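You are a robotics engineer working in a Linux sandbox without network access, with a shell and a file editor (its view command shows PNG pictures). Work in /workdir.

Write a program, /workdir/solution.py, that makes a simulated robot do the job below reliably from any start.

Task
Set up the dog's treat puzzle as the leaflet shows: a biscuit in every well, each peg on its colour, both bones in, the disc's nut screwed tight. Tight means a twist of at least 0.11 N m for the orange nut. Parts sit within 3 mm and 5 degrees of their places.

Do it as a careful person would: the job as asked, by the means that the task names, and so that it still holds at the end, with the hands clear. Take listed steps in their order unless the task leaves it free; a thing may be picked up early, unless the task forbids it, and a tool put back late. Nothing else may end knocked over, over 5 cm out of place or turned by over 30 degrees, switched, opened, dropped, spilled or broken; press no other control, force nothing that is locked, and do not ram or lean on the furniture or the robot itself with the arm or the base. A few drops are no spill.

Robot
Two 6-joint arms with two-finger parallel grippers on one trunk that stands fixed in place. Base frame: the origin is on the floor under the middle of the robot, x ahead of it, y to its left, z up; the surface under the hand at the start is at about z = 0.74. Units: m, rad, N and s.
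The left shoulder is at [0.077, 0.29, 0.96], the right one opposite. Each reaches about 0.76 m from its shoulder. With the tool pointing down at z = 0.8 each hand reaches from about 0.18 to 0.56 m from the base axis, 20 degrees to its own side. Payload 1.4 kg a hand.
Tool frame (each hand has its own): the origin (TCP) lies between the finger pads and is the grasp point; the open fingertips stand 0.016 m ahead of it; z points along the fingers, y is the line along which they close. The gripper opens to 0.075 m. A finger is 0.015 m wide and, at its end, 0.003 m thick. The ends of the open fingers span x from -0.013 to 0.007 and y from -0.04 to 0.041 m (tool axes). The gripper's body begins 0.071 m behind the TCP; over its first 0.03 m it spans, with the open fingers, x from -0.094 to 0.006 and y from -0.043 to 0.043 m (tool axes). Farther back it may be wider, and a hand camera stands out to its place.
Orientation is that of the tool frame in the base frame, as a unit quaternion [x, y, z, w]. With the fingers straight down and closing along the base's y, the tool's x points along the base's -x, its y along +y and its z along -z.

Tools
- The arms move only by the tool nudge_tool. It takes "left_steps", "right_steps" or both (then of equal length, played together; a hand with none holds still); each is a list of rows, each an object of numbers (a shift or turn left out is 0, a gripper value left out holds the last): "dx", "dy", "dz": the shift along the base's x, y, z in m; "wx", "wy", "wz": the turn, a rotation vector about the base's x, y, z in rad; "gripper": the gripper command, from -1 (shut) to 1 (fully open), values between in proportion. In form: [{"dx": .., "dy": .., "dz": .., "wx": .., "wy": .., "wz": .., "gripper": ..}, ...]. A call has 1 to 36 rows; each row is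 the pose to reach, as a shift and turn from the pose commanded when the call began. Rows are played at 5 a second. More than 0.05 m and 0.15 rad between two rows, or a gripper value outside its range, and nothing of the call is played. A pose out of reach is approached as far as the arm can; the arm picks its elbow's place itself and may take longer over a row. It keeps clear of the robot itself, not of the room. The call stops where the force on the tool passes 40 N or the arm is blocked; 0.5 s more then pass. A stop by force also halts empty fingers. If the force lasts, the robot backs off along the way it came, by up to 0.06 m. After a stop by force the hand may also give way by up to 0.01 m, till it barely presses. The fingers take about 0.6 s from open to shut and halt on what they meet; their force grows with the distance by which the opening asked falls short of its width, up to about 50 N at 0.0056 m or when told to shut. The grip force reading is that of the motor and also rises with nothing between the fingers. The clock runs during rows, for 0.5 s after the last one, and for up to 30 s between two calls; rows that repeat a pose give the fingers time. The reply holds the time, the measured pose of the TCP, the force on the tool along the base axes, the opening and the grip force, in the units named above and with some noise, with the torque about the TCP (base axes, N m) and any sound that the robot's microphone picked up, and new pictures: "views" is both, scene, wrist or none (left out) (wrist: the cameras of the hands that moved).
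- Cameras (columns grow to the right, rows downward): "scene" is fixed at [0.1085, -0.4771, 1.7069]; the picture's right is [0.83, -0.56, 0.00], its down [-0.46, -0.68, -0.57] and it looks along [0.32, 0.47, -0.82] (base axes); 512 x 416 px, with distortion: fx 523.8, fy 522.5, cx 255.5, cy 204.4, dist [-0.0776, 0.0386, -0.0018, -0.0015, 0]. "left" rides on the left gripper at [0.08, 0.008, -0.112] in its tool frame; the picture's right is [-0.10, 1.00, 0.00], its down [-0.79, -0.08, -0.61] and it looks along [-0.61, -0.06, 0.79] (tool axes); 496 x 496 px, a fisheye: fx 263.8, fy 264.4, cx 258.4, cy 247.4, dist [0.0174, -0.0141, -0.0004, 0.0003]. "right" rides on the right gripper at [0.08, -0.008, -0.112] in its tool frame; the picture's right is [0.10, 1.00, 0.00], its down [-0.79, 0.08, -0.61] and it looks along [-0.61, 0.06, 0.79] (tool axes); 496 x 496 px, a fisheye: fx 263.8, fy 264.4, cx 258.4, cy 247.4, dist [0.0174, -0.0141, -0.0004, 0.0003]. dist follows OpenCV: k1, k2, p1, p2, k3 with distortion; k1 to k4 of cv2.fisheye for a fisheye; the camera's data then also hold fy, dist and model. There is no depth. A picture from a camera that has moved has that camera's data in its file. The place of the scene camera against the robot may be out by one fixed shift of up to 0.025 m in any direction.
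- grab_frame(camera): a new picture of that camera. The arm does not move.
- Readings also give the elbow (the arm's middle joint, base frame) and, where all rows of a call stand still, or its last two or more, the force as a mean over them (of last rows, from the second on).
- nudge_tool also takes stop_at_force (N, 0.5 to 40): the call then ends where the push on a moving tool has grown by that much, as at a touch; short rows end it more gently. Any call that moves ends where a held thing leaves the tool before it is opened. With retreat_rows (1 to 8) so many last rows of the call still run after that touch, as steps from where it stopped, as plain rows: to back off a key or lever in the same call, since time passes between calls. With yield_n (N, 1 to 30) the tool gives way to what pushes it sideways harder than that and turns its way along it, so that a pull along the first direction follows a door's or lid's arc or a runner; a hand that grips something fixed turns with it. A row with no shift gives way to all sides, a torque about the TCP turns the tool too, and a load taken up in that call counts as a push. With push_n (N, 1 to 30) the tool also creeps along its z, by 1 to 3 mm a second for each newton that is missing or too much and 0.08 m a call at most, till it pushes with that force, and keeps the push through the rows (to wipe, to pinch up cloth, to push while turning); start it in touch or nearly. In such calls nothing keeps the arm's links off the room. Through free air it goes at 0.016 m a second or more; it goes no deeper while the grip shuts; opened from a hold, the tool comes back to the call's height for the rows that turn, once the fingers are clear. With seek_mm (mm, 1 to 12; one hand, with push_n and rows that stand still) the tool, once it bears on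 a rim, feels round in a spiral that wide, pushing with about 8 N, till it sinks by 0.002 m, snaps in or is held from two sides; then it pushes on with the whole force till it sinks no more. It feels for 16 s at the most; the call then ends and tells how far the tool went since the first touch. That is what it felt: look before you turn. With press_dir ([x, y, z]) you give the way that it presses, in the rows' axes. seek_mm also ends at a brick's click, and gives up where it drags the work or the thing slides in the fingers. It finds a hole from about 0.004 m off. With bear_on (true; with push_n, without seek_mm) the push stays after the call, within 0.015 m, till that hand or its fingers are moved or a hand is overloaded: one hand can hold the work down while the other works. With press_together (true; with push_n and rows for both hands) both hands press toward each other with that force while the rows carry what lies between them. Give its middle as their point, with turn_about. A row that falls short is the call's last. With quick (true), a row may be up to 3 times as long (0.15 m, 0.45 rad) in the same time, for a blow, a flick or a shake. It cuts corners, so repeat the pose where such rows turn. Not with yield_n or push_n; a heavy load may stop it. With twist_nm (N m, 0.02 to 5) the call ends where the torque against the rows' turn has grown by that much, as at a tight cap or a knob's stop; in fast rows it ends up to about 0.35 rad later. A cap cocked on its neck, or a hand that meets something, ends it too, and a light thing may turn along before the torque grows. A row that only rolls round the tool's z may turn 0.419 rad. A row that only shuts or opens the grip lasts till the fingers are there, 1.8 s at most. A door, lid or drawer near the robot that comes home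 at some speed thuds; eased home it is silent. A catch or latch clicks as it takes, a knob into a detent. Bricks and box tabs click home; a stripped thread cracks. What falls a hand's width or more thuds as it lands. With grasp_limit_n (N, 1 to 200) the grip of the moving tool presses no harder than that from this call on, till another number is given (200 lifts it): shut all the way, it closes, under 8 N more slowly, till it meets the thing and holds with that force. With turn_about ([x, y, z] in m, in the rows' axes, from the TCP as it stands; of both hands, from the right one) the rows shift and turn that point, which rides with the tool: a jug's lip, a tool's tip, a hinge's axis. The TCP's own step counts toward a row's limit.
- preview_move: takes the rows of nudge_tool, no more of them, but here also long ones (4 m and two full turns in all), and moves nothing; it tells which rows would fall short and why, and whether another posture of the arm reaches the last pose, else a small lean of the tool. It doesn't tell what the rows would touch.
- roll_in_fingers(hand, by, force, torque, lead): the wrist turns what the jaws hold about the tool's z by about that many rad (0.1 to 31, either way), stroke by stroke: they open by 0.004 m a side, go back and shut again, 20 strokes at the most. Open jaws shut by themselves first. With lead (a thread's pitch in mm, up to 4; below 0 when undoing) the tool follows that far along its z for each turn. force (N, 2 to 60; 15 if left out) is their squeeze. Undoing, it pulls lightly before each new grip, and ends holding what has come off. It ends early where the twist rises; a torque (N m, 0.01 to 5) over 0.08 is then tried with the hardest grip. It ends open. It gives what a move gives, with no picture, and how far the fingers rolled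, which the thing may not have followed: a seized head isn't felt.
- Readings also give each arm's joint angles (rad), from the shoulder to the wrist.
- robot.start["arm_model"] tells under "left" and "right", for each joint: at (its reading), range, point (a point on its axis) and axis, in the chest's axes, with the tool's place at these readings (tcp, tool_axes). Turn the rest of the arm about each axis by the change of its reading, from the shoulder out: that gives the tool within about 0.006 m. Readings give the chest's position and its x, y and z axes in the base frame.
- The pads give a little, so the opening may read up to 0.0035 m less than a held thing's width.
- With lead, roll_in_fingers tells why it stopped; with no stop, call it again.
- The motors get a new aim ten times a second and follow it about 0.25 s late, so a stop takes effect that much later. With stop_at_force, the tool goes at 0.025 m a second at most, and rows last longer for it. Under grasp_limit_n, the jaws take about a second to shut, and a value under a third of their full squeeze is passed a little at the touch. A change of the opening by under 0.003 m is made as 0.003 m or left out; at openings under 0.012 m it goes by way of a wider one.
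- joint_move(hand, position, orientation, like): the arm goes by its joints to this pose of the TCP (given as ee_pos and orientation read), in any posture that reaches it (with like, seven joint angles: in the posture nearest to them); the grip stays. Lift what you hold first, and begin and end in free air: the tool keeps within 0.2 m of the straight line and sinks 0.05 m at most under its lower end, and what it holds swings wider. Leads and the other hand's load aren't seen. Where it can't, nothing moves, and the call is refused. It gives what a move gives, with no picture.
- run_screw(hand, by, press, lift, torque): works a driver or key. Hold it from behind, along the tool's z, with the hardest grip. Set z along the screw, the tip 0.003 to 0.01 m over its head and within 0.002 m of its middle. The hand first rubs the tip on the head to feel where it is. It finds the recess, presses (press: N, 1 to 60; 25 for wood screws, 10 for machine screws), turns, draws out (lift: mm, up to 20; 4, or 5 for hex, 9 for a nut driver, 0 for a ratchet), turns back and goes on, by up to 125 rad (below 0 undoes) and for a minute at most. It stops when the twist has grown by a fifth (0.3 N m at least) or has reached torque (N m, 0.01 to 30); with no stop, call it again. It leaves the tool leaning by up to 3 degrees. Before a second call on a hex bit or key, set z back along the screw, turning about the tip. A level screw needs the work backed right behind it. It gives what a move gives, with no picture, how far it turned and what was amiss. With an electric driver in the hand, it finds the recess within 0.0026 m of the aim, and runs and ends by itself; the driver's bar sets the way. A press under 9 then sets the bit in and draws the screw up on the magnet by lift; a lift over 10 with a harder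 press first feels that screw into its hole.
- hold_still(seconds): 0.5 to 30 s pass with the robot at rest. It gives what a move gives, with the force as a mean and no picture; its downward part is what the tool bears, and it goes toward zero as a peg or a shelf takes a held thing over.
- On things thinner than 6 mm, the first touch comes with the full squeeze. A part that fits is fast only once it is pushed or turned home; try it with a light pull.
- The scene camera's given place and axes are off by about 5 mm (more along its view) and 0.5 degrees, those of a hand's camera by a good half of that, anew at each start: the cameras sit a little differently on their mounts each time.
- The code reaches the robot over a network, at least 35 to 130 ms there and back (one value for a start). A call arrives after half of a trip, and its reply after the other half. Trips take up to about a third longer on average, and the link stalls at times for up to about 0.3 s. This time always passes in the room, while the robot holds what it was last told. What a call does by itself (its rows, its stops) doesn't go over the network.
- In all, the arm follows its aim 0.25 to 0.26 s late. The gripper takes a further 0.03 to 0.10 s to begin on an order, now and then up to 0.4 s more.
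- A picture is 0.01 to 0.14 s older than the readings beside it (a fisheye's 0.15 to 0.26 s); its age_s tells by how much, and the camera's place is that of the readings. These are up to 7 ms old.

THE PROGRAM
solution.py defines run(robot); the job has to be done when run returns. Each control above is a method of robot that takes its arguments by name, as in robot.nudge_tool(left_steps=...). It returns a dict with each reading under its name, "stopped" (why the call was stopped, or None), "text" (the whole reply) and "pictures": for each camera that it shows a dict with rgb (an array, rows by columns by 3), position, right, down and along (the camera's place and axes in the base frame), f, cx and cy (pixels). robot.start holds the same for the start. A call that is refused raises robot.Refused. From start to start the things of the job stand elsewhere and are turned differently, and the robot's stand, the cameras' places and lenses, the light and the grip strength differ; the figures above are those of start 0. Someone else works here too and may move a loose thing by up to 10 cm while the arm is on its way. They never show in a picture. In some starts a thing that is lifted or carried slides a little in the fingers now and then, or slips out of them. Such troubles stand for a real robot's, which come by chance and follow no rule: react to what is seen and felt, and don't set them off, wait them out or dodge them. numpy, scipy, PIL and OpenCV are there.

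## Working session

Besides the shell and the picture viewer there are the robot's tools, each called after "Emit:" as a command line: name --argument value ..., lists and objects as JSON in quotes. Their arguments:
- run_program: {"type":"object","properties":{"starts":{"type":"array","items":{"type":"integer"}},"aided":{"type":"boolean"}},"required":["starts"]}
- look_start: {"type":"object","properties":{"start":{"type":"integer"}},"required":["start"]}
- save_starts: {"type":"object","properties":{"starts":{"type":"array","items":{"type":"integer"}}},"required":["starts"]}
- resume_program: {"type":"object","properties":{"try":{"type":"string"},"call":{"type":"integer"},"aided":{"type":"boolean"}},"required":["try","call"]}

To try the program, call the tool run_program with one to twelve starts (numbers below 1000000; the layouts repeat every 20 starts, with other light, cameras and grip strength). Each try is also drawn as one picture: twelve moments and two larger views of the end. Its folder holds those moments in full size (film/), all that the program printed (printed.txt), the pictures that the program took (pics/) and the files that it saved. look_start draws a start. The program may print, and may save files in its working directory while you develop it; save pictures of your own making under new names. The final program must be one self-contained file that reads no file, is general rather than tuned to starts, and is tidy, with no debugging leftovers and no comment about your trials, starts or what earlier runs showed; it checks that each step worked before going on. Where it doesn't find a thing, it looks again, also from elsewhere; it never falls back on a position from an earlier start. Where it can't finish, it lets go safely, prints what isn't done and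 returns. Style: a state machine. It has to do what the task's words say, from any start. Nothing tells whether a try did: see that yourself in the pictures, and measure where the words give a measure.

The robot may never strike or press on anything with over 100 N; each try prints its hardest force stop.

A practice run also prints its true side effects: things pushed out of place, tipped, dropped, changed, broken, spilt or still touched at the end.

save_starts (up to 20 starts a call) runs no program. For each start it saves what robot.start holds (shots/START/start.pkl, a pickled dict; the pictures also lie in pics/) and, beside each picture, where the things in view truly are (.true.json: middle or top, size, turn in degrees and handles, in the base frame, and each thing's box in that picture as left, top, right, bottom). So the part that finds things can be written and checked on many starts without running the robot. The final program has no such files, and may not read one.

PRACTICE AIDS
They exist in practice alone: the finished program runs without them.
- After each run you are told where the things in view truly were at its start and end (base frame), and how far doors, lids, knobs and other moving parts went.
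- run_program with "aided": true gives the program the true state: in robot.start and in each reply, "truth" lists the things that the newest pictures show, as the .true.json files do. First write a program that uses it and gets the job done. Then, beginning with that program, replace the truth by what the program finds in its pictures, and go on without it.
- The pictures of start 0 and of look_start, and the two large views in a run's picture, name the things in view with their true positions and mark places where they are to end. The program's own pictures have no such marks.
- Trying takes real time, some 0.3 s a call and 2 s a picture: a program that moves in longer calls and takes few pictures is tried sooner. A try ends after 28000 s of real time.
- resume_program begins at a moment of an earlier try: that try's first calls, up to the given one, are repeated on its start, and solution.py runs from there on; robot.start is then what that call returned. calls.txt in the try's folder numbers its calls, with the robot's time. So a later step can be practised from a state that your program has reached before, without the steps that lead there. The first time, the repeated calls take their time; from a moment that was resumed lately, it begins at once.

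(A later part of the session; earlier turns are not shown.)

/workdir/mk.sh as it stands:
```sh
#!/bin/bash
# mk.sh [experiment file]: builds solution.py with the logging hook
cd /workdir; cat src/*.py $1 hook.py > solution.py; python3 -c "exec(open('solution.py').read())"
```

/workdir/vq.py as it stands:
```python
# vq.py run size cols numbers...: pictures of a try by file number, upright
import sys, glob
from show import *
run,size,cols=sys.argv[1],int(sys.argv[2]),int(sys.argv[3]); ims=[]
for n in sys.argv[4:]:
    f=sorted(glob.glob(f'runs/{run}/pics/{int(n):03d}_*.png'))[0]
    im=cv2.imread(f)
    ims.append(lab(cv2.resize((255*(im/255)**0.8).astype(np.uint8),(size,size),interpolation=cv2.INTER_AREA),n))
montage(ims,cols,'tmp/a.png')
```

```bash
cd /workdir; cat src/d_arms.py; cat hook.py; cat mk.sh; cat mkstate.py; cat x8.py
```

```text
# ---------------------------------------------------------------- arms

TABLE_HEIGHT = 0.74
JOINTS = [0, 1, 3, 4, 5, 6]
LINK_MASSES = [1.47, 0.98, 0.87, 0.7]
ROW_TIME = 0.2
JOINT_SPEED = 0.55
LEAST_BEND = 0.55

# What makes a hand's true pose differ from its reading, with the usual value and spread of each part:
# joint zeros, sag under the links' weight, play, the arm's stand, the camera's mount, and the warp that is left.
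ZERO, SAG, PLAY, STAND, MOUNT = (slice(k, k + 6) for k in range(0, 30, 6))
WARP, DRIFT = slice(30, 45), slice(39, 45)
USUAL_FAULTS = np.array([0, 5, 0, 8, 0, 0, 0, 0.7, 0, 5, 5, 0, -2.4, -0.6, -0.4, -0.2, -1.1, -0.4,
                         4, 0, 0, 0, -17, 0] + [0] * 21) / 1000
FAULT_SPREADS = np.array([10, 20, 20, 70, 40, 40, 0.01, 0.5, 1, 3, 3, 0.01, 0.5, 0.5, 0.6, 0.5, 0.4, 0.4,
                          5, 5, 5, 3, 6, 2, 3, 3, 3, 6, 6, 6,
                          12, 12, 8, 5, 2, 12, 4, 2, 4, 0.9, 0.7, 0.7, 1.5, 2, 1.5]) / 1000
FAULTS = len(USUAL_FAULTS)


class Arm:
    """An arm's chain of joints, as its motors read it."""

    def __init__(self, model, chest):
        self.rest = np.array(model["at"])[JOINTS]
        self.limits = np.array(model["range"])[JOINTS]
        self.points = np.array(model["point"])[JOINTS] + chest
        self.axes = unit(np.array(model["axis"])[JOINTS])
        self.tool = pose(np.add(model["tcp"], chest), squared(model["tool_axes"]))

    def chain(self, angles):
        """The tool's pose, and each joint's place and axis."""
        frame, points, axes = np.eye(4), [], []
        for point, axis, turn in zip(self.points, self.axes, rotation(self.axes * (angles - self.rest)[:, None])):
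            points.append(carried(frame, point))
            axes.append(frame[:3, :3] @ axis)
            frame = frame @ pose(point - turn @ point, turn)
        return frame @ self.tool, np.array(points), np.array(axes)

    def jacobian(self, angles, point):
        _, points, axes = self.chain(angles)
        return np.vstack([np.cross(axes, point - points).T, axes.T])

    def weight_torques(self, angles):
        tool, points, axes = self.chain(angles)
        middles = [points[1:3].mean(0), points[2:4].mean(0), points[4], points[5] + 0.04 * tool[:3, 2]]
        return np.array([sum(axes[joint] @ np.cross(middles[link] - points[joint], -9.81 * LINK_MASSES[link] * UP)
                             for link in range(int(np.clip(joint - 1, 0, 3)), 4)) for joint in range(6)])

    def solve(self, target, angles):
        """The joint angles for a pose, and whether they reach it with room to spare."""
        scale = np.array([1, 1, 1, 0.2, 0.2, 0.2])
        low, high = (self.limits + [[0.1, -0.1], [0.1, -0.1], [0.35, -0.1], [0.1, -0.08], [0.1, -0.1], [0.1, -0.1]]).T
        for _ in range(25):
            tool, points, axes = self.chain(angles)
            miss = scale * step_to(tool, target)
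            if length(miss) < 2e-5:
                return angles, bool(np.all((angles > low) & (angles < high)))
            slopes = scale[:, None] * np.vstack([np.cross(axes, tool[:3, 3] - points).T, axes.T])
            step = np.linalg.solve(slopes.T @ slopes + 1e-5 * np.eye(6), slopes.T @ miss)
            angles = np.clip(angles + step * min(1, 0.5 / abs(step).max()), *self.limits.T)
        return angles, False


class Calibration:
    """A Kalman filter over both arms' faults and the board's place (x, y, z, yaw)."""

    SIZE = 2 * FAULTS + 4
    BOARD_PART = slice(2 * FAULTS, SIZE)

    def __init__(self):
        self.values = np.r_[USUAL_FAULTS, USUAL_FAULTS, 0, 0, TABLE_HEIGHT + BOARD_THICK * MM, 0]
        self.covariance = np.diag(np.r_[FAULT_SPREADS, FAULT_SPREADS, 0, 0, 4 * MM, 0] ** 2)

    @property
    def board(self):
        return level(self.values[self.BOARD_PART][:3], self.values[self.BOARD_PART][3])

    def slide_board(self, frame):
        self.values[self.BOARD_PART][[0, 1, 3]] = *frame[:2, 3], yaw_of(frame)

    def restart_board(self, frame):
        self.slide_board(frame)
        self.covariance[self.BOARD_PART, self.BOARD_PART] += np.diag([0.1, 0.1, 0, 0.5]) ** 2

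    def loosen_board(self):
        """A hand that has pressed on the base may have shifted it."""
        self.covariance[self.BOARD_PART, self.BOARD_PART] += np.diag([0.7 * MM, 0.7 * MM, 0, 0.3 * DEG]) ** 2

    def travel(self, hand, turns):
        """The drift, which no model explains, is renewed as the joints turn."""
        index = np.arange(self.SIZE)[hand.slot][DRIFT]
        kept = np.exp(-0.005 - length(turns) / 1.0)
        self.values[index] *= kept
        self.covariance[index] *= kept
        self.covariance[:, index] *= kept
        self.covariance[index, index] += (1 - kept ** 2) * FAULT_SPREADS[DRIFT] ** 2

    @staticmethod
    def noise(fit, least_turn=1e-3):
        return np.linalg.inv(fit.information + 1e-3 * np.eye(6)) + np.diag([0.2 * MM] * 3 + [least_turn] * 3) ** 2

    def absorb(self, measure, noise):
        """measure() gives a pose's miss under the present values, and its slopes."""
        before = self.values.copy()
        for _ in range(3):
            miss, slopes = measure()
            gain = self.covariance @ slopes.T @ np.linalg.inv(slopes @ self.covariance @ slopes.T + noise)
            self.values = before + gain @ (miss + slopes @ (self.values - before))
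        self.covariance -= gain @ slopes @ self.covariance
        self.covariance = (self.covariance + self.covariance.T) / 2

    def board_slopes(self, hand):
        """How the board's pose, as the hand's camera sees it, changes with the filter's values."""
        slopes = np.zeros((6, self.SIZE))
        slopes[:, hand.slot] = -hand.camera_slopes(self.board[:3, 3])
        slopes[:, self.BOARD_PART] = np.eye(6)[:, [0, 1, 2, 5]]
        return slopes

    def board_spread(self, hand):
        slopes = self.board_slopes(hand)
        return np.sqrt(np.diag(slopes @ self.covariance @ slopes.T))

    def expects(self, hand, fit):
        """Whether the arm's faults can explain this sight of the base. If they can't, the base has moved."""
        miss, slopes = step_to(self.board, fit.pose), self.board_slopes(hand)
        return miss @ np.linalg.solve(slopes @ self.covariance @ slopes.T + self.noise(fit), miss) < 10 ** 2

    def see_board(self, hand, fit):
        seen = inverse(fit.picture.camera) @ fit.pose
        self.absorb(lambda: (step_to(self.board, hand.camera @ seen), self.board_slopes(hand)), self.noise(fit))

    def see_fingers(self, hand, fit):
        """The fit's poses are in the tool's frame."""
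        seen = inverse(fit.picture.camera) @ fit.pose
        slopes = np.zeros((6, self.SIZE))
        slopes[:, hand.slot][:, MOUNT] = -rigid(np.eye(3), -hand.mount[:3, 3])
        self.absorb(lambda: (step_to(np.eye(4), hand.mount @ seen), slopes), self.noise(fit, least_turn=8e-3))


class Stopped(Exception):
    """A move met something on its way."""


class Hand:
    """Moves one hand in true poses and takes its pictures."""

    def __init__(self, robot, side, calibration):
        self.robot, self.side, self.calibration = robot, side, calibration
        self.slot = slice(0, FAULTS) if side == "left" else slice(FAULTS, 2 * FAULTS)
        start = robot.start
        self.arm = Arm(start["arm_model"][side], start["chest position"])
        self.shoulder = self.arm.points[0]
        self.home = self.shoulder + [0.36, 0, -0.06]
        home_angles = self.arm.solve(pose(self.home, tool_axes(0, 0)), self.arm.rest)[0]
        self.home_slopes = np.vstack([self.arm.jacobian(home_angles, self.home)[:3], np.zeros((3, 6))])
        self.angles, self.slack = self.arm.rest, np.zeros(6)
        self.gains = np.ones(3)
        self.read(start)
        camera = start["pictures"][side]
        camera = pose(camera["position"], squared([camera["right"], camera["down"], camera["along"]]))
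        self.nominal_mount = inverse(self.reading) @ camera
        self.command, self.lag = self.reading, np.zeros(6)

    def read(self, reply):
        side = self.side
        angles = np.array(reply[side + "_joint angles"])[JOINTS]
        tool = self.arm.chain(angles)[0]
        slopes = self.arm.jacobian(angles, tool[:3, 3])[:3]
        miss = reply[side + "_ee_pos"] - tool[:3, 3]
        angles += slopes.T @ np.linalg.solve(slopes @ slopes.T + 0.01 * np.eye(3), miss)
        self.calibration.travel(self, angles - self.angles)
        self.slack = np.clip(self.slack + (angles - self.angles) / 0.003, -1, 1)
        self.angles = angles
        self.reading = self.arm.chain(angles)[0]
        self.width = reply[side + "_width"]
        self.force = np.array(reply.get(side + "_mean force", reply[side + "_ft_force"]))
        self.twist = reply[side + "_torque"][2]
        self.reply = reply

    # ---- true poses

    @property
    def faults(self):
        return self.calibration.values[self.slot]

    def true_angles(self, angles):
        faults = self.faults
        return angles + faults[ZERO] + faults[SAG] * self.arm.weight_torques(angles) + faults[PLAY] * self.slack

    def warps(self, angles, point):
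        """The shifts and turns of a tool at this point that go with each part of the warp."""
        stretch = np.vstack([np.diag(point - self.home), np.zeros((3, 3))])
        in_plane = rigid(rotation(self.heading_to(point) * UP), np.zeros(3))[:, [0, 2, 4]]
        straightness = 1 / max(angles[2] - 0.25, 0.37) - 1
        return np.hstack([stretch, in_plane, straightness * in_plane, np.eye(6)])

    def true_pose(self, angles):
        """The joints' zeros turn the tool everywhere, but at its home they don't shift it."""
        faults = self.faults
        stand = moved(pose(self.shoulder), faults[STAND] - self.home_slopes @ faults[ZERO]) @ pose(-self.shoulder)
        tool = stand @ self.arm.chain(self.true_angles(angles))[0]
        return moved(tool, self.warps(angles, tool[:3, 3]) @ faults[WARP])

    @property
    def tool(self):
        return self.true_pose(self.angles)

    frame = tool

    @property
    def mount(self):
        return moved(self.nominal_mount, self.faults[MOUNT])

    @property
    def camera(self):
        return self.tool @ self.mount

    def camera_slopes(self, point):
        """How a point that rides with the camera shifts and turns with each fault."""
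        tool, angles = self.tool, self.true_angles(self.angles)
        lever = point - tool[:3, 3]
        joints = self.arm.jacobian(angles, self.arm.chain(angles)[0][:3, 3] + lever)
        return np.hstack([joints - self.home_slopes, joints * self.arm.weight_torques(self.angles), joints * self.slack,
                          rigid(np.eye(3), point - self.shoulder), rigid(tool[:3, :3], point - self.camera[:3, 3]),
                          rigid(np.eye(3), lever) @ self.warps(self.angles, tool[:3, 3])])

    def angles_for(self, target):
        """The readings at which the tool truly has this pose, and whether it is in easy reach."""
        angles, aim = self.angles, moved(target, step_to(self.tool, self.reading))
        for _ in range(3):
            angles, reached = self.arm.solve(aim, angles)
            aim = moved(self.arm.chain(angles)[0], step_to(self.true_pose(angles), target))
        return angles, reached

    def bend_at(self, target):
        """How far the elbow is from straight at this pose; zero where it is out of reach."""
        angles, reached = self.angles_for(target)
        return angles[2] if reached else 0.0

    def reaches(self, target):
        return self.bend_at(target) > 0.6

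    def heading_to(self, point):
        return np.arctan2(*(point - self.shoulder)[1::-1])

    # ---- moves

    def play(self, commands, grip=None, **options):
        """Runs the rows to these commanded poses. Returns why the robot stopped, if it did."""
        for first in range(0, len(commands), 36):
            rows = [dict(zip(("dx", "dy", "dz", "wx", "wy", "wz"), step_to(self.command, command).tolist()))
                    for command in commands[first:first + 36]]
            if grip is not None:
                rows[0]["gripper"] = float(np.clip(2 * grip / OPEN_WIDTH - 1, -1, 1))
            self.read(self.robot.nudge_tool(**{self.side + "_steps": rows}, **options))
            self.command = commands[first:first + 36][-1]
            if self.reply["stopped"] or "out of reach" in self.reply["text"]:
                self.command = self.reading
                return self.reply["stopped"] or "out of reach"
        return None

    def command_for(self, target):
        """The command for a true pose. An arm that is nearly straight swings, so it stops short of that."""
        command = moved(self.arm.chain(self.angles_for(target)[0])[0], self.lag)
        for _ in range(50):
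            if self.arm.solve(command, self.angles)[0][2] > LEAST_BEND:
                break
            command[:2, 3] += 1 * MM * unit(self.shoulder[:2] - command[:2, 3])
        return command

    def rows_through(self, targets, speed):
        """Commanded poses for a path that starts and ends gently and that the joints can keep up with."""
        path, times, angles = [self.command], [0.0], self.arm.solve(self.command, self.angles)[0]
        for target in targets:
            start = path[-1]
            step = step_to(start, self.command_for(target))
            span = max(length(step[:3]), 0.27 * length(step[3:])) + 1e-6
            count = int(np.ceil(span / (15 * MM)))
            for k in range(1, count + 1):
                path.append(moved(start, step * k / count))
                before, angles = angles, self.arm.solve(path[-1], angles)[0]
                times.append(times[-1] + max(span / count / speed, abs(angles - before).max() / JOINT_SPEED))
        count = int(np.ceil(times[-1] / ROW_TIME + 1.3))
        paces = np.minimum(np.minimum(np.arange(count), np.arange(count)[::-1]) / 2 + 0.5, 1)
        places = np.interp(np.cumsum(paces) / paces.sum() * times[-1], times, np.arange(len(path)))
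        index = np.minimum(places.astype(int), len(path) - 2)
        return [moved(path[k], step_to(path[k], path[k + 1]) * (place - k)) for k, place in zip(index, places)]

    def go(self, *targets, speed=0.16, grip=None, **options):
        """Moves through true poses in free air."""
        rows = self.rows_through(targets, speed)
        reason = self.play(rows + rows[-1:], grip, **options)
        if reason:
            raise Stopped(reason)

    def correct(self, miss):
        """From now on the commands lead their targets by so much more."""
        self.lag = np.clip(self.lag + miss, *np.outer([-1, 1], [8 * MM] * 3 + [2 * DEG] * 3))

    def settle(self, target, across=1 * MM, upright=1.5 * MM, tries=6):
        """Corrects what friction and tremor leave of a move. Returns how far off the tool was."""
        first, lag = step_to(self.tool, target), self.lag
        for attempt in range(tries):
            miss = step_to(self.tool, target)
            if length(miss[:2]) < across and abs(miss[2]) < upright and length(miss[3:]) < 1.5 * DEG:
< truncated lines 310-432 >
...vZ0pqEzdApkenGR8pFkcS9V1v6+7jRzPIH+2xtpVEW9aB4VogHXSK7rfWjiAU9uuHdJNcnLnTxhfffzN3ij7THuex4JbMHx44fu1ZoSgspsu/02YPR/KiWupc65oYK7ont8F62tZYuvPdAjlSmLXY6touxzEwDMwIVdWojVbFo6IUascmBqFnEZ/5D072o89LMqWNsUnG9r3uV+Cd3NBB/vHDhLC16EuK/9/ZtGt6GIz/3R2mhtfsNhMM+mKMbwrnu5BAvrPI8w0/tpiqmGtecW9KwChlG2Lzs7jPFnAc/Na3m3o5eWfTUxFe4IcFJOWNnrtvI1t9HiawcHxlKH6UgN94VTcTTjSjy6KWGGFUrFNVTzznGXHskXhHiuCC+Bfz+4A8FPxHUC3ZFsLfAPhT0c9BbQJ4Dn79UOhpavTkSXZJceN85XBvr7XcR8I4Xxyci9vYQe6fjoNez1rl6mJMyRcLKSpavJRWadGt/6d5Fn787c29zjCTu2TIgqFPEhXpKr16aazgWlRVVC8TN4cEpuhcFjqutwk8K9K5cl35H2vl2b2J9PnMf/twtICBCEQkVvvaL5dmM9U/1npU2i0bl/MLLNL5HIgvO4wfdZKcjq3zPCZ8++WAO+mZ6r9RGuiand36TcjJqLqobtFT1wf0PckQK93jgBJVTNgYtoShC0bbrld9mvM0hs8msexZKoxja7N9giFu3eeTdPCuIeMdltysPUJDch2cm0+oWsOX7KJF+q3OVqNVGnLO22FpgFoE3KkYbXF3tiRJnXi1XmKeKIC4X4hUhjgviW8DvD/5QqBfs52BXBHsL7ENBPwe9BeQ58HnQHR8X8jMaSr/RsmKerAKyTd3eHXVMEPvI7VMVT/WglywoyhnIt6GbKV50iHxtRTq1EsdtmGaJTI5zSPG3b8OXN1u0pnQ9IFlJnPxa8IUf8QeST1KFzPAtH4OeqHtz8WL56vv54jT8PP3I1pZJyhjbTh+4YeqGt/jf+3Sti4KMxgTcHXDfh/1WaN0PfaiA3XMEvi4+5IQuHOl3SFJQJbXdc3prFOiJHrp6bZp80gO1aV9aLHp/Jaq5sXQ7dojBPqKLZnHtNsa7Z188MmbfalSWHj7bI3cplrublp/ZoIeONM2csuK0Gjqu1PFStlGBLd9HiQq2RRrdv0JBXn2hftZhW1D4U7vrJ6Ztxn4TryQ4XwtBEH8OcbkQrwhxXBDfAn7/kXp/+InAfg52RbC3wD4U9HPQW0CeA5/ffhYu0lATiNqI+C1U6Q56qVJaRCs3lRSXx5v/6cRm+hPSEXHq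eHd6ReJRmXOD1jj8U+o80am+uGbquNmati1019fB7kSkFq5d8DrmiKMGpjWZ+zgnEHj9i02cL8KdcPF3S4XAFX7o2xiZxKmTV+PqAZeH5Q/34gihyZ0ZkiFI7yon41qrFdLzqXHaN8sdP2hfOvFL2Cp6V51/s045FV/dvEqnXmQJuj39nZBFmhKeP+Vjaw3fcqw/tv7dmYta+Ngt+1tB0mS8fImq0YxNM1DM+wyDMeOs8PfM8WcveyJ09JV8vNQkE7Z8HyXq4BuvFXHOHvcgB9NbkuuRVIVpVFSsNQqT4ufiWh2KIM8C4s8hLhfiFSGOC+JboF7wh4KfCOznYFcEewvsQ0E/B70F5DnwOan9Fc9NjT1IfbamuGSPGcnIxPOGHW0lfeelCzEZGWKkdUZiLTMt3dDZY68c+DtM8Cx6xQH71GJ6w/YLJhNkpNBA2Qq9OV3SaOCD2Do0dx7KoU1OvcHYjkTP2S/cpbkd9+SJnt52vZXkeSdko23tIpyBeo40dK5GE78JxA+sUMKayvk10Yu1sB+PZaDxug8aFhZ3/bP8TNB35avUreu5cFv22bFnS0VQ3EFa/VkLJcQ90z35emc2Sa933Atvcym0p2/KhrguZfzwea5Q6C0TJG8aunzOcyXEP+hAtrxsxeb3USJOF7UgR4GNWHLKoJPpcxUkXEIJLtkgiJ9pamqMkTUdySeCPAuIP4e4XIhXhDguqBf8/uAPBT8R2M/Brgj2FtiHgn4OegvIc+BzXudNlMsqn5Ge5dhVVYvrNBKiG/3f2D3QiGtabKjwkE7SfuP55LPfVVLGl128Tj6X6BMfTbk8X1uTnqUvs3bZCXvSrDGZBdQUF3p0YWpTp0QUKSxhrbJf/xESR9PjundNiaTrd2KSPtY8Ip3kSikVHv+JdND/AF0t5QxpielCrV6O9/RXF4xzux6e0hA6+nUskdxGEjlons6314YuICjW3VaQTuqV3pwrInKYNPvuzTFcdsGkfUq7Hky7HUvi87t001NkH/2E4zPy6cFD9NrPbY8V4tPpWaWthjyfgtjxBKNEh64YrDjC5J9Vsoblr4XL6XNmLiKb5t6m20hsWrBBgwtD3hzkE0GeBcSfQ1wuxCtCvRDfAn5/8IeCnwjs52BXBHsL7ENBPwe9BeQ58HnFjIXDfN8sdP+TOndqkcij7K9Bx2LpPFljnwo2JdC3JmpOvldxh36EO/5gyYrN9G+vDi+WFKDQXQNPLD/Cr0m/SeVxjBH0Iw3s1Ji+q2kn6ZvR+50HTQ7TP5ecmbMl6xDp+YGAN3tvnyIpvqDd6lqyn1QfkKnZNDWP1LtXbpDx2KuooDHPdrVrIekkt/HOrUXupC86WTpzol1JjrNXdyYb+5P4zzo6LezZRHf6uNrE7vxx+nzTB1sYq6zoK4xOiEikB9HpplH+05I30zcNbuhSslrJ5vdRos0r1g3z+WLhewoFTP7pES2uN+6KIcVsD0gydOyjQ34o5M1BPhHkWUD8OcTlQr0QxwXxLeD3B38o+InAfg52RbC3wD4U9HPQW0CeA5/rlVkMXGL2W2FpxyFuvxJSyPgN/nMLmkjSialyOYPcpLbQ+FgPuzCS3lfCxsrMi44CZWmbxPaRtGdJrML7T9Anai5xqCq8Qm/kE861O7OK9KXOl4vreiHJ4ViOYsqqE6S5QQKNZeXVdFrPZmOuDWmkTwUBvWk7n9If9tz4vqjzBl1jzZjJ1eW76T1iXp5q2yJI6hUHkuctpdMFadLEVAVvktiLIqRlYUTiEL/JpbginKQ6gWuVDV8+XcdCpEhE9jj96ZzMC+ucd9P/ao7Y9D9HpHpLn2+dt+mdE0iqFXNiSS2ikZmnmPxTvFZr+pr+xJE8aMgPhbw5yCeCPAuIP4d6IV4R4rggvgX8/uAPBT8R2M/Brgj2FtiHgn4OegvIc+BzV6XnuyMfPUAf6uo/fs8uRXMEvd1fkfgxPydduvmkB5qUn7mvZJINok9KSRpj6oAGfQ5Kp3oloApTkfnfNpzAghUBVz9JGeK3pPsh8yg5eOqWgUNbJTNQmcC3iGUyoaj6pdO0uGMncV1uWcuzjMMkwSNZ75+hQrQpeJ0nv9x69FZLUs1JyBsFnLCMrH8dir/TTdZ6TXDCfnWFQplquihtZ1388raDeMKWpJ79RBJ29CNfO3otE71+vCZaIuII2z4zSrS50+Zlok0eDvBJt5kqG4EuhNtNDo4qxF+meJTe1QlAkO8PedCQHwp5c5BPBHkWUC/E5UK8IsRxQXwL+P3BHwp+IrCfg10R7C2wDwX9HPQWkOfA57KPZm5+1NaJOPIEamRzJ6Mvs/w8LxCHkHfh2/UWDBecfVDx9iSLMCSxOKT7yPZjuC4m0vxLxg3soXJRvOKDBU7ez/n89fIMpGS9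YZ/R4mLcPXDQZFdBJl5dtTK+jjMDa3q3TphzupCk+dqkN91+Gz5pZSwseW4vmt9TuFiEugfTDWZ5CG2hopRkq2ihB+7YcfladZ9J1piusHFSwYbDSNxH8dXngatYms4nselaDJ6TZ6XIuegwe786SiQSdWNegUEuzhBTM16hTEOH4sUeWibX4cu6k7Y+Vz85gmsB+f6QBw35oZA3B/lEUC/En0NcLsQrQhwXxLeA3x/8oeAnAvs52BXB3gL7UNDPQW8BeQ58Hj0mOqHpVjVqXD19YPP5JPr+ZRxTPtg1kFpbqsbnuZyhh2w7rL+knguJFK513bKuiaTpdMEnMZcXGdp/dAo7vgGPn5xv5vNJDJsM3iS/jZuMK5Qf+oUELkaXraW3j214ohGSuxU1XZyHd2+6umvGWFHcd84iwO3DOzpHL8P6tcZkFFeq5rezp57Ot+1hlNRyARyobBSryNtOUuUNSH644z3dYeqAS2/uG7q43fSqu29a2PrMKFFWhehF87c5yGWnIU28ioHct7q/8Ej5RE+XXGBafrsaAX4L4FpAvj/kQUN+KOTNQb2QZwHx5xCXC/GKEMcF8S3g9wd/KPiJwH4OdkWwt8A+FPRz0FtAngOf04Jn3qBedkEKC0lc7lpr8Lm1VpTzfqYoJCx3/DS6Mn7WQzT1oyO49kjKnT3UnVjxGFdaqZwtWvdG7evgR2Wc/XJ6zAwpdyxYhsePqdRG4p8jZMzObiMdO/mOD7XuREcHQ9bd7VZFN16pB3/tF8cqg0f8Z6yyxuW1KbvHNmjhz83j3XkalqFG2c1Bi29oI00Vo6fZhmTs5tDcfLteEd27kPL2upMWW76PEnkkTVjdK6CEqkUFg7xymPxY4ddN3rIDzyqVoVhODUKAUwT4LYBrAfn+kAc9kh/6gyCfCPIsIP4c4nIhXhHiuCC+Bfz+4A8FPxHYz8GuCPYW2IeCfg56C8hz4PObA6m3OzbvQ4VNpRcKl6iik7cbK7Ncj6O0fV4dj5t6SLsmPDHjdi5EN3PD67fF+qFjO8zSjmc6YVfZGSH51t6oOPHyeWklVZTnK2p5rVyb7nEoz3fWQlt0Z1a+eJe5Ob5lndxMWi2PTeRDk6a1haDxVxjawmKrUbXsCcVXdR2kOx3dKYp7VXBlUpp+LK8RujU+PvKFizJa8mXOjLc1Bmz9fZRozWOV0z6WZvhyV6he4OctSCux4+TlE3Yo6nzWNbsXVAx4XIBTBPgtgGsB+f4jedA/CPLmIJ8I8iwg/hziciFeEeK4IL4F/P7gDwU/EdjPwa4I9hbYh4J+DnoLyHPgc+OMsyJBs73Q8WuvqiLWW6JHwQcMa+QO4t4n++3U125GOZ8Ex31uXIELHBdbvP2yDWcLKDjuP7AdF/bP6x6cZ4GUllbyRly2ICm0FRu/u2GJrPQmzXpsoIjK3dy/zA5ZhPmV5Q7b7tLC+YuNPtxOWY1T1gTfdaxfgAYSFqrVpS1HKTM2PNtHV8QaAoq3JgtNRgfX3l/UsF6FLd9HiXY2pBiglVYow/TqOe97imj6EZl1/q17sEjE9cpP7X4juHOAxwU4RYDfArgWkO8P9UJ+KOTNQT4R5FlA/DnE5UK8IsRxQXwL+P3BHwp+IrCfg10R7C2wDwX9HPQWkOfA5zJ3+qPSL9Ygv90c7S0a61HTE6cM7odHUYCuYvq1yNMoX6Ff1NDlKNY5ZplzdnEGauQ/si6piMC7i9rzNugH0G8JuJx8+ygWhZt+EZQYG4Tl+MjHBv22YJFkU+ktHwtQvZGgyuOIYGTWt3SSQ4M17ll0O5SR5oDFU2d7v78bgXKqU/k7ckzRsk/PJsVKhrDl+yjR66Vzs3yvBuKSIC/O7bkumCdX4LWm8FGUsIFPssrmBAZ8RcCdAzwuwCkC/BbAtYB6IQ8a8kMhbw7yiSDPAuLPIS4X4hUhjgviW8DvD/5Q8BOB/RzsimBvgX0o6Oegt4A8Bz4/51VZyf/sLjr76PD+RWtNsR9Hurq1SRw2DH+1dNdmX9z8UXjuAfF01GrGochYEY3bfaip36kH6XoKM3VmjjuBH+pdnVG20hNXnfM355yyHbm7Kucd4olHi6TwhIzD/kjkwYkx4p8342+fq856uwTgxV67Ux6K+SPn/NzoF8HWWON1RYRIpA+b30eJriTc6Xtxaz+ebGzXUVzpgXOy/VG29XlEKxqTYpBegAFHFPAVAXcO8LgApwjwW6BeyPeHPGjID4W8OcgngjwLiD+HuFyIV4Q4LohvAb8/+EPBTwT2c7Argr0F9qGgn4PeAvIc+Bzn+YwNnduNtl4SK39zlIpMKpd/89QLw+kWyqo6R2hI80lUgbngTtS3KCL9O1WE9L3W31aBHomurpZfl3PmIH5/0Xri7QBjHPFydnHLrhCE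9gfwOp4LxKq948Od85n8XDm7LNcPoeCHc2vc4jbhGqwkFOaoj/Z55/LI9K1j6zOjRNTkyFb7mIN45cq38w6V0dCSaXV0kroa7sOkfXtC3DHg5QKOKOArAu4c4HEBThHUC7gWkO8PedCQHwp5c5BPBHkWEH8OcbkQrwhxXBDfAn5/8IeCnwjs52BXBHsL7ENBPwe9BeQ58DkjeVWlzvJxxHr/y6dfnmpDosudK/POluHd3LomA9J1OCHP4CmXWDTpWVivReueWnwq00Mu1vkq1qyaJ63ZlIrS2l05NLJjUd5RjnxzczpuMH146eHrfahMZPCxv8RBNDsTr38mH4i5o+5Lmwsdwk6bbwdPDI9m8/soUegnvvAA80pcfWFj+qWSUJx+Muv7sVtn8L7ZnwYDVK9iwIUGvFzAEQV8RcCdAzwuqBfwWwDXAvL9IQ8a8kMhbw7yiSDPAuLPIS4X4hUhjgviW8DvD/5Q8BOB/RzsimBvgX0o6Oegt4A8Bz7XllXnkOHlJdaMD82ZvhXj4HHjQy329+Dm99nGru/8SQuLTp6wr32CC3QTVqoNYhx4wXfZxuC5qOygxrWA7UFo286tk69yeqNqU/mJpVlm+MjYCR0JMrtQ6GHHM+t5fVAff137IcV4vObS8fxt8fFsfWaUKC/YedGjhi5cfCbs9mdaCtZl2NNL6Ufwk2nZ0xMbsxDgnwMuNODlAo4o4CsC7hzUCzhFgN8CuBaQ7w950JAfCnlzkE8EeRYQfw5xuRCvCHFcEN8Cfn/wh4KfCOznYFcEewvsQ0E/B70F5Dnw+Styq+0al++oofas1leeDFx82qHEY3cmnaej0iz7SjsKMNtnUmSUhmer7m98eTAHL6g9VuOgcAFpmSm5P+8PQIHWz2xLyQH4Grf3GdWoZLw/fpbnnpBw9EaiwkPoVAS6uH/f5Sh9Sza/jxJ1jV804M+TjusffOsRSNyL99aZR0ftKUX80d+TnJeaj+D8A/454EIDXi7giAK+ItQLeFyAUwT4LYBrAfn+kAcN+aGQNwf5RJBnAfHnEJcL8YoQxwXxLeD3B38o+InAfg52RbC3wD4U9HPQW0CeA5/7NiRHf9/XhnjeTFzN3UglNZueP7GwqA4vJs6UT8ZeSG326oLyJQm48nPm3VkeKVgqJHND5TM/XE1R/6roEIdPa7tePdIZivqFonYaXVuLV7mcoXDXG2O9tCl3kiU82PrMKFFNEF8un+trFFOiuFmXnIUf8wY2UttisafZhKe7PKJHzrMAnH/APwdcaMDLBRxRqBdw5wCPC3CKAL8FcC0g3x/yoCE/FPLmIJ8I8iwg/hziciFeEeK4IL4F/P7gDwU/EdjPwa4I9hbYh4J+DnrLiDz/weeVxx4vf3+rGg2GbryuHHiUnudqNJ7j4ka6SQM3p9lSc5LNjnWHW3Ji6Ek1Ete3i+uSmueOG7dnmzTJyw5tFi7dTlquMf+0qnkEvcbyUGrEGl969z3hMcF+G9nxBKNENOqCcd9SU+hPP5gabva3J73y8zGqYc4nt25LBHWFx8i5LXCeBeD8A/454EIDXi7UC/iKgDsHeFyAUwT4LYBrAfn+kAcN+aGQNwf5RJBnAfHnEJcL8YoQxwXxLeD3B38o+InAfg52RbC3wD4U9HPQW0CeA5/7axBTsOREwk9Ls0Ra9AT2eNjxXnVLDFPfGdv94Xg0Lj26o+9+mDXyeb8u6aTiMbw7sL0nLu0i1pk/sbZryyG8+vx7wZDIBMxhUXHTmJedzzda1Od8QzFj83Ncu4rQLzh5Bvd2mD4rN7iMVsalq6nNyEVwPhGc2wLnWQDOP+CfAy401As4ooCvCLhzgMcFOEWA3wK4FpDvD3nQkB8KeXOQTwR5FhB/DnG5EK8IcVwQ3wJ+f/CHgp8I7OdgVwR7C+xDQT8HvQXkOfD5aaltM7giz6A0xq2Fu+YGoT3F5TekXuzBKYHbTldUBiGdsdXuW/RdcN6bVbN1pQ3w4QWl3BsMEarFStPb3TciWalVeVzLV7L191GivrgpprXaW1CP4fkpasdt8ML46Zd17nqitMpzrwu2CmI4hwvOJ4JzW+A8C8D5B/xzqBfwcgFHFPAVAXcO8LgApwjwWwDXAvL9IQ8a8kMhbw7yiSDPAuLPIS4X4hUhjgviW8DvD/5Q8BOB/RzsimBvgX0o6Oegt4A8Bz5PFD06xinmMFJO3zhwWC0Sq2R9NhIspeCclY3T+D6QMfWW1O4pdR7IZvx+I72l2ihR4bUoqX4TGrehttTJA7H5fZSoevHl82dq4/FejhYNszorHNuUJpBQtAtzpFmeyX22AMF5c3AOF5xPBOe2wHkWgPMP9QIuNODlAo4o4CsC7hzgcQFOEeC3AK4F5PtDHjTkh0LeHOQTQZ4FxJ9D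XC7EK0IcF8S3gN8f/KHgJwL7OdgVwd4C+1DQz0FvAXkOfN5BW507felN5FjaPnu10Wb0sL9qEpLcgida3WgbKzIP55VXPePSCUGPYzI+5D9JQ/t8HWbtzDVm6zOjRBM1yqQO7KDhl7t8VR1IbrhQcradY9UFJFcv3k5JmovhXEU4bw7O4YLzieDcFjjPAuoF/HPAhQa8XMARBXxFwJ0DPC7AKQL8FsC1gHx/yIOG/FDIm4N8IsizgPhziMuFeEWI44L4FvD7gz8U/ERgPwe7IthbYB8K+jnoLSDPgc8TjVyWkIRSkOqljQ9dlE1xwS2BO0euyyPENfeE4CcPfM+Be87J5RbIO+xUYXuRPZvfR4mc7Z0Fmzp8sVh6dnxC9VoUERbESH3hgB21+6gmUcdHzg8dOVfxx3lzcA4XnE8E57ZAvYDzD/jngAsNeLmAIwr4ioA7B3hcgFME+C2AawH5/pAHDfmhkDcH+USQZwHx5xCXC/GKEMcF8S3g9wd/KPiJwH4OdkWwt8A+FPRz0FtAngOfD5Dbctb3HESXz715d89MGTW3f12/PXUFOiwnt7TloQo65O7Vm625gc3vo0QNsdT7BlYRuOedTnnQ+MNI9NHHu1zCOthieQiP+PI0BOfkwvmhcK4inDcH53DB+URQL5xnATj/gH8OuNCAlws4ooCvCLhzgMcFOEWA3wK4FpDvD3nQkB8KeXOQTwR5FhB/DnG5EK8IcVwQ3wJ+f/CHgp8I7OdgVwR7C+xDQT8HvQXkOfD5nLDLSkJaMUh0+6PGyu1bUVvSmfqHA7a4Xv08145j7POGR4uONdk0uswIRGJlGU6cYcaI08DpuLD1TnyiPq9hgjV55DxoOCcXzg+FcxXhvDk4hwvqhXNb4DwLwPkH/HPAhQa8XMARBXxFwJ0DPC7AKQL8FsC1gHx/yIOG/FDIm4N8IsizgPhziMuFeEWI44L4FvD7gz8U/ERgPwe7IthbYB8K+jnoLSDPgc8XF83loFddQq6BTyQ7m3yQ+zVSR7a+F3u/OkrUKJGiLCEThpZEXjqztsgbLWNM7ZBDJ5H+u97+vf6nEZx7DudBwzm5cH4onKsI581BvXA+EZzbAudZAM4/4J8DLjTg5QKOKOArAu4c4HEBThHgtwCuBeT7Qx405IdC3hzkE0GeBcSfQ1wuxCtCHBfEt4DfH/yh4CcC+znYFcHeAvtQ0M9BbwF5DnzumRy87GNVCfp89LrhwwI2v48WqZ87WxNzNh7tPr3Ht3LWetRfM+twkEICemK4xmlm8i6mXr79dugiSwznnsN50HBOLpwf+sdzFeEcLjifCM5tgfMsAOcf8M8BFxrwcgFHFPAVAXcO8LgApwjwWwDXAvL9IQ8a8kMhbw7yiSDPAuLPIS4X4hUhjgviW8DvP+IP/eEnAvs52BXB3gL7UNDPQW8BeQ58Xpz1doutbz6b30eJJvI5OWVJ+eCKfp+ATdkquFe+jCfpkCe6XKWrs0J7K3seRolktEQ7mlVEiP/X/WATm0aTWHy/nM33bPqliM33bPoVyS1jTNFYASqb79n0SxFL3m9l8z2bfili8z2bfkWC82v/X/eDTWwaTYp+ezHt462DbLsxm34pYvF9Lpvv2fRLEXGmIu7hi2Y237PplyI237PpVyT2vpZNvyKx97Vs+hWJzfds+hWp+JgPLpZinwvIpl+L2PKeTb8iLafJNe/3D2XzPZt+KWLzPZt+RWLFpX1m8z2bfili8z2bfkVi8z2bfkVixymw6VckFt9zsvNO2PRLEct+X82W92z6pYit57DpVyQ237PpVyQ237PpVyT2vpZNvyKx+Z5NvyKx+Z5NvyKx+F6Czfds+qWIzfds+hWJ5bfiZ/M9m34pYselselXJHacApt+RWLr92z6FYkl73vY8p5NvxSx9Rw2/YrElvds+hXJ32P1w3qZM2y+Z9MvRdukZShTPdLYfM+mX4rYfM+mX5FYdswSNt+z6Zcitj2HTb8i/VN5LyFnvM2oqh9/aQoyDSi+jWu5v6d+q3uHnsTZlu9/XoO6iAJGlPNR9D24/0FwdxyG52jVcpkOMjJYNT63b33CFawpa+8wm7iIE5bdOrpoFQU1cVu3asnraRROkFnp9igEWzk+MpQ+SkH6rc5VolYbccG2SKP7Vyiog2+8VsQ5e8zpohbkKLARH7pisOKIyme0ecW68tfC5XRSvaXPt87b9M2dNi8TbfKwSNSNeQUGuTirQvSi+dsc5JE0YXWvgBJa81jltI+lGd7ZkGKAVlqh10vnZvleDcRXEu70vbi1H1OTI1vtYw7i0E984QHmlTgv2HnRo4Yu3DV+0YA/TzquCeLL5XN9jWjUBeO+pabQ+5xvKGZsfo774qaY1mpvQdWLL58/UxuPJ2qUSR3Y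QcPO9s6CTR2+uCGWet/AKgIfa7JpdJkRiBolUpQlZMKQ+rmzNTFn49FEPienLCkf/FdzwKb/OaIpBMRTuHiJZD876wChYqTz6kDkPSU6elpgI6h+6SNK1Y7NvFPSgjUFQjSv117A/ZypF1rsLiLHtPsLjoslI31XmdagPAKHn0n05C47O7J+9Oe5a8lyq6Oi6Zfq1rrNQ9oHVnZzWnriZKumw1+mKaPCsnaqYryWhkHxkokzvXYhN94VTcTTjShnbbG1wCwCe/WF+lmHbUE9yMH0luR6JDll0Mn0uQpaJWs4zOeLhe8pFDD5vnMCSbViTiwpwCfdZqpsBMoQUzNeoUxDLjsNaeJVDFQtKhjklbMOXe4K1Qv8vAVlmF49531PEZUEeXFuz3XBk43tOoorPfDKlW/nHSqjoeoLG9MvlYTi4jNhtz/TUnD9g289Aol7cUyJ4mZdchZ++sHUcLO/Pal2FaFfcPIM7jE8P0XtuA3ey9GiYVZnhV/u8lV1ILlhsfTs+ITqtajnnU550PjDSKwsw4kzzBgtibx0Zm2RN9p9eo9v5az1qKLfJ2BTtgqb30eJgM/xk5bzXysG0crKLTUzN4fjOVc6hROk21HZ7QV+c7vd8WCa7CMh4zeodbqu96x+OoqwKC3W2F+K+TPfWte/TsUaYUejkpaFjMwbvwqtOPzpMax/9D53skUO3lu9IK8iJwaty8aMM4tt0cETBdHRU/SKPu+tbxmXaYQjj15qiFG1QhsVow2urvZE4U/trp+YthlLVZhGRcVaI+ESSnDJBkE8Z+YismnubXqPaHG9cVcMqUU0MvMUk+8vhNtNDo4qxIfixR5aJtdh963uLzxSPtGfVfh1k7fswFqJHScvn7BD04/IrPNv3YN5cgVeawofRTnZ/ijb+jxaMq2OTlJXw+kns74fu3UG6zLs6aX0I3hvnXl01J5S9Jg3sJHaFotf+fkY1TD1wd4O02flBpfRwvjpl3XueqLYpjSBhKJduFBytp1j1QUUERbESH3hgEUffbzLJayDOQ2cjgtb78TLGFM75NBJ1F8z63CQQgLqlS/jSTrkydYvR4lAngOfh/ba5+0sG0OIz7+/9T71IBYuQnpyiiIMsWTXdkulMMwX+YbnwM4yJBDh3peytBJHbbry7lR2IWrduHC2usRv+ej6jyZZdPVR8JJPj3dR9QNRc1/50kjDaNQTmkQopXAh+4mtK4wO2Gukac7nS/tmg6J66jnHmGujxJlXyxXmqSK/iVcSnK+FoDApfi6u1aHomaamxhhZU2wjsWnBBg0uHLM9IMnQsY9evFZr+pr+RNKXKR6ld3UC0GXdSVufq59E6ZILTMtvV6NZpTIUy6lBKOp81jW7F1QsEnG98lO7H0rYwCdZZXMC04rGpBikF+A+TNq3J8Qd75v9aTBA9Sp+Mi17emJjFuKP/p7kvNQce5pNeLrLIxpz67ZEUFd4kFbGpaupzchFaZXnXhdsFcQcaZZncp8tQHL14u2UpLnYUbuPahJ1HFssD+ERX56GTtTnNUywJiP9d739e/1PoyeGa5xmJu/Cl6t0dVZob2Xz+ygR6C0gz4HPx8xc/sgiazYRr8/LKhhHjbOijfWlODt7xW2Pk9JdpesaFqfLMfS/TtH379+Hv87RnTP0v04z8wLz+tCfoSvDH35c1FXSiWHdrRi6yPpMofH4unk6UTyZNdLG2lu62gw3sitOisZj6WrnTPGKs6+1f6TLERpn/zg8zpDZ/hhdntA4R/sxHByRWnJHGsiXpc+UETqW9lvrPRuJbQu97nzaOECUJmXteBTxknB73q6Z4PaJGFx9zYnITSRYL+PlbGnt9NcVF2Xc0amrf8lgjUEP/CXgu/SUaJMWw05CYcyLquYXD39UbGfp4Prvesw1UrHwgnmTXyya2EXYT/0ad0W4hzAKK1pn0dzNqoDXk2Jp4+Bq92+q4NblDoNKAlWwpuLX452M9HbKvM6oUmK2QfUF26wnROvXp/zzdBoJGR9upb0fSwjr8+KZyfHdhNDXx9UvSs4zrp/WmnPe4y6R9EFsQW/PE0akzcQF27b4Ey/IJMfjPG8Z+rdnrBO83Pk3QYk9P97W18GGah9HJvIVh4nGa+3m4sKcwr/r/avnY6d+CuxkhPLzcwa6lBJq12oMfDWeElpvLq6S39hI7FKYfbT4ZQkhek9F+VJCN7HQh+erq+F5hvGEiUbo5F2Cz1X7UPXep4yO99YBXNOCiEkZ7+WVWzsZdsu/+O9/+g97z+Vs+e+G+ScW+E9X1FC13kzOddzLfP4va/7I3z24KaWZESD6jrOM5xIx36srhNtrkNh5devMmXp9RHrspJtmaz8RRudCXr8Jb2YM1ewY+Xe1plm60eSe1jK8SlovIlRASD+oela6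8S7xRmn+y4/uVUTg+ThjkV5McKxz+aI5n86q9eC/rfUnfv0D44/8HX768L99+neTvWtDW+aH792MApOg2ZK6tsQmwd104WtbGKZ1sz3GPqomvh4v/SLpYkvYhSw1D/veTagvUJSebBTKCHF80it8sYFh1X9tW43WFsI3cZWB9uZQhmHw+xNRzPpKXj3IODHY9Y8m2zGF2ZcRPnVMZX5zLBn6L+vvxvT/Fw8whRrVnrmKh0UZjdvGwcv675ZEpf4BzVKPNoYGb+CqvKxW4omhQdq17A0Mkfm1H2fntBAm5eb2+VmtDIEI/mwGs9zT3Sa1TZ/MCPVk/+Q82mOiaGrG+rdxBIEsa7+e77EgZg3eXv2FOZrNXf34Pn/bPxolvfA42jgrZ2+KmDvlbyXQW/m3R7uYDYTJX7qaOVmLEcrRez8k2J2R8NGixvnBc6Kk73VYW44WgTIXn2pjljt8JmGLrLQXkX9klaW45wOioSREOiXQnbg6tvf6ORkvxrSVqV8fDZVzuLIScfzzDjMlps0/6e9aQV69z8z6720N+8y/T4wwNxgfv57fmuG6cVzM2d4G4sp1hxU1pnMZQTfssz4yy83luCifIWxHpK56ZbQ38RFxdIZwEu9Ua+KNiUf6eGE7hkh31OA7ZrlIfQdnT85/3F+K99L/D240BoY=')))
    robot.start = st['start']
    job = Job(robot); sc = job.scene
    sc.calibration.values, sc.calibration.covariance = st['values'], st['cov']
    job.empty_wells, job.worker = st['wells'], job.workers[st['worker']]
    for w, h in zip(job.workers, st['hands']): vars(w.hand).update(h)
    shapes = {s.name: s for s in (BISCUIT, NUT, DISC, BONE, *PEGS.values())}
    for n, local, c in st['things']:
        t = Thing(shapes[n], local); t.carrier = None if c is None else sc if c == 'board' else job.workers[c].hand
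        sc.things.append(t)
    return job

def run(robot):
    job = restore(robot)
    job.scene.base_lost = False
    def rest():
        for worker in job.workers:
            if worker is not job.workers[0]:
                job.use(worker).calibrate()
            for bearing, distance in FIRST_LOOKS[worker.hand.side]:
                worker.survey(bearing, distance)
        return State.BISCUITS
    job.steps[State.CALIBRATE] = rest
    job.run()
```

```bash
cd /workdir; python3 vq.py 037_start46 400 3 70 74 78 81 787 791 795 802 805 2>&1 | tail -3; sed -n 308,340p src/d_arms.py; cut -c1-200 hook.py; cat mk.sh; cut -c1-200 mkstate.py
```

```text
            miss = step_to(self.tool, target)
            if length(miss[:2]) < across and abs(miss[2]) < upright and length(miss[3:]) < 1.5 * DEG:
                break
            if attempt:
                self.correct(0.6 * miss)
            self.go(target, speed=0.03)
        trace("settle", None, step_to(self.tool, target), attempt)
        if length(step_to(self.tool, target)[:3]) > 9 * MM:
            self.lag = lag
            raise Stopped("the hand does not get to its aim")
        return length(first[:3])

    def relax(self):
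        """Brings the command back to where the tool is."""
        step = step_to(self.command, self.reading)
        count = int(max(length(step[:3]) / (30 * MM), length(step[3:]) / 0.1)) + 1
        self.play([moved(self.command, step * min(k / count, 1)) for k in range(1, count + 2)])

    def grip(self, width, force=None):
        options = {} if force is None else {"grasp_limit_n": force}
        self.play([self.command] * 2, width, **options)

    def picture(self):
        self.read(self.robot.hold_still(seconds=0.5))
        reply = self.robot.grab_frame(camera=self.side)
        fingers = [(self.mount, solid) for solid in (*finger_solids(self.width), HAND_BODY)]
        return Picture(reply["pictures"][self.side], self.camera, self.gains, fingers)


# ---- development only: keeps the replies for replay
_run = run
def run(robot):
    import pickle, traceback
    log = []
    def strip(r):
        r = dict(r)
        if r.get('pictures'): r['pictures'] = {k: {a: b for a, b in v.items() if a != 'rgb'} for k, v in r['pictures'].items()}
        return r
    class Tap:
        start = robot.start
        Refused = robot.Refused
        def __getattr__(self, name):
            def call(**kw):
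                try: r = getattr(robot, name)(**kw)
                except robot.Refused as e:
                    log.append((name, kw, {'refused': str(e)})); raise
                log.append((name, kw, strip(r))); globals()['CALLS'] = len(log); globals()['LAST'] = r
                if r.get('truth'): globals()['TRUTH'] = r['truth']
                return r
            return call
    log.append(('start', {}, strip(robot.start)))
    try: _run(Tap())
    finally: pickle.dump(log, open('log.pkl', 'wb')); pickle.dump(SNAPS, open('snaps.pkl', 'wb'))

def trace(what, thing=None, numbers=(), *more):
    print(globals().get('CALLS'), what, thing.shape.name if thing else '', np.round(np.array(numbers, float) * 1000, 1).tolist(), *[round(m, 2) if isinstance(m, float) else m for m in more])

_print = print
_lines = []
def print(*a):
    line = ' '.join(map(str, a)); open('trace.txt', 'a').write(line + '\n')
    if not line[:1].isdigit() and not line.startswith('['): _print(line)

SNAPS = []
def _snap(scene, picture, hand):
    return dict(call=globals().get('CALLS', 0) - 1, side=hand.side, camera=picture.camera, gains=hand.gains, mount=hand.mount, width=hand.width, tool=hand.tool, angles=hand.angles,
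                board=scene.frame, spread=scene.calibration.board_spread(hand), refits=[],
                things=[(t.shape.name, t.pose, None if t.carrier is None else 'board' if t.carrier is scene else 'hand') for t in scene.things])
_look, _refit = Scene.look, Scene.refit
def _look2(self, hand):
    before = hand.camera
    picture = _look(self, hand)
    SNAPS.append(_snap(self, picture, hand)); f = getattr(picture, 'board_fit', None)
    SNAPS[-1].update(before=before, board_fit=f and (f.share, f.count))
    return picture
def _refit2(self, picture, thing, *a, **k):
    import sys
    guess, index = thing.pose, self.things.index(thing) if thing in self.things else -1
    seen = _refit(self, picture, thing, *a, **k)
    if SNAPS: SNAPS[-1]['refits'].append(dict(by=sys._getframe(1).f_code.co_name, name=thing.shape.name, index=index, guess=guess, pose=thing.pose, seen=bool(seen), carrier=None if thing.carrier is No
    return seen
Scene.look, Scene.refit = _look2, _refit2
#!/bin/bash
# mk.sh [experiment file]: builds solution.py with the logging hook
cd /workdir; cat src/*.py $1 hook.py > solution.py; python3 -c "exec(open('solution.py').read())"
# mkstate.py run call: replays a try up to a call and writes tmp/state_<run>_<call>.py with restore(robot) -> Job
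import sys,os,pickle,base64,zlib
from replay import *
import numpy as np
run,call=sys.argv[1],int(sys.argv[2])
os.makedirs('/workdir/tmp/w',exist_ok=True)
g={'__name__':'s'}; exec(compile(open(f'/workdir/runs/{run}/solution.py').read(),'solution.py','exec'),g)
g['trace']=lambda *a:None; g['print']=lambda *a:None
R=Replay(run,call); R.env=g
job=g['Job'](R)
try: job.run()
except End as e: print('END',e)
sc=job.scene
start={k:v for k,v in R.start.items() if k!='pictures'}
start['pictures']={k:{a:b for a,b in v.items() if a!='rgb'} for k,v in R.start['pictures'].items()}
hands=[w.hand for w in job.workers]
st=dict(start=start,values=sc.calibration.values,cov=sc.calibration.covariance,wells=job.empty_wells,worker=job.workers.index(job.worker),
  hands=[{k:getattr(h,k) for k in ('angles','slack','gains','reading','width','command','lag')} for h in hands],
  things=[(t.shape.name,t.local,None if t.carrier is None else 'board' if t.carrier is sc else hands.index(t.carrier)) for t in sc.things])
open(f'/workdir/tmp/state_{run}_{call}.py','w').write('''

def restore(robot):
    import pickle, base64, zlib
    st = pickle.loads(zlib.decompress(base64.b64decode(%r)))
    robot.start = st['start']
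    job = Job(robot); sc = job.scene
    sc.calibration.values, sc.calibration.covariance = st['values'], st['cov']
    job.empty_wells, job.worker = st['wells'], job.workers[st['worker']]
    for w, h in zip(job.workers, st['hands']): vars(w.hand).update(h)
    shapes = {s.name: s for s in (BISCUIT, NUT, DISC, BONE, *PEGS.values())}
    for n, local, c in st['things']:
        t = Thing(shapes[n], local); t.carrier = None if c is None else sc if c == 'board' else job.workers[c].hand
        sc.things.append(t)
    return job
''' % base64.b64encode(zlib.compress(pickle.dumps(st))).decode())
```

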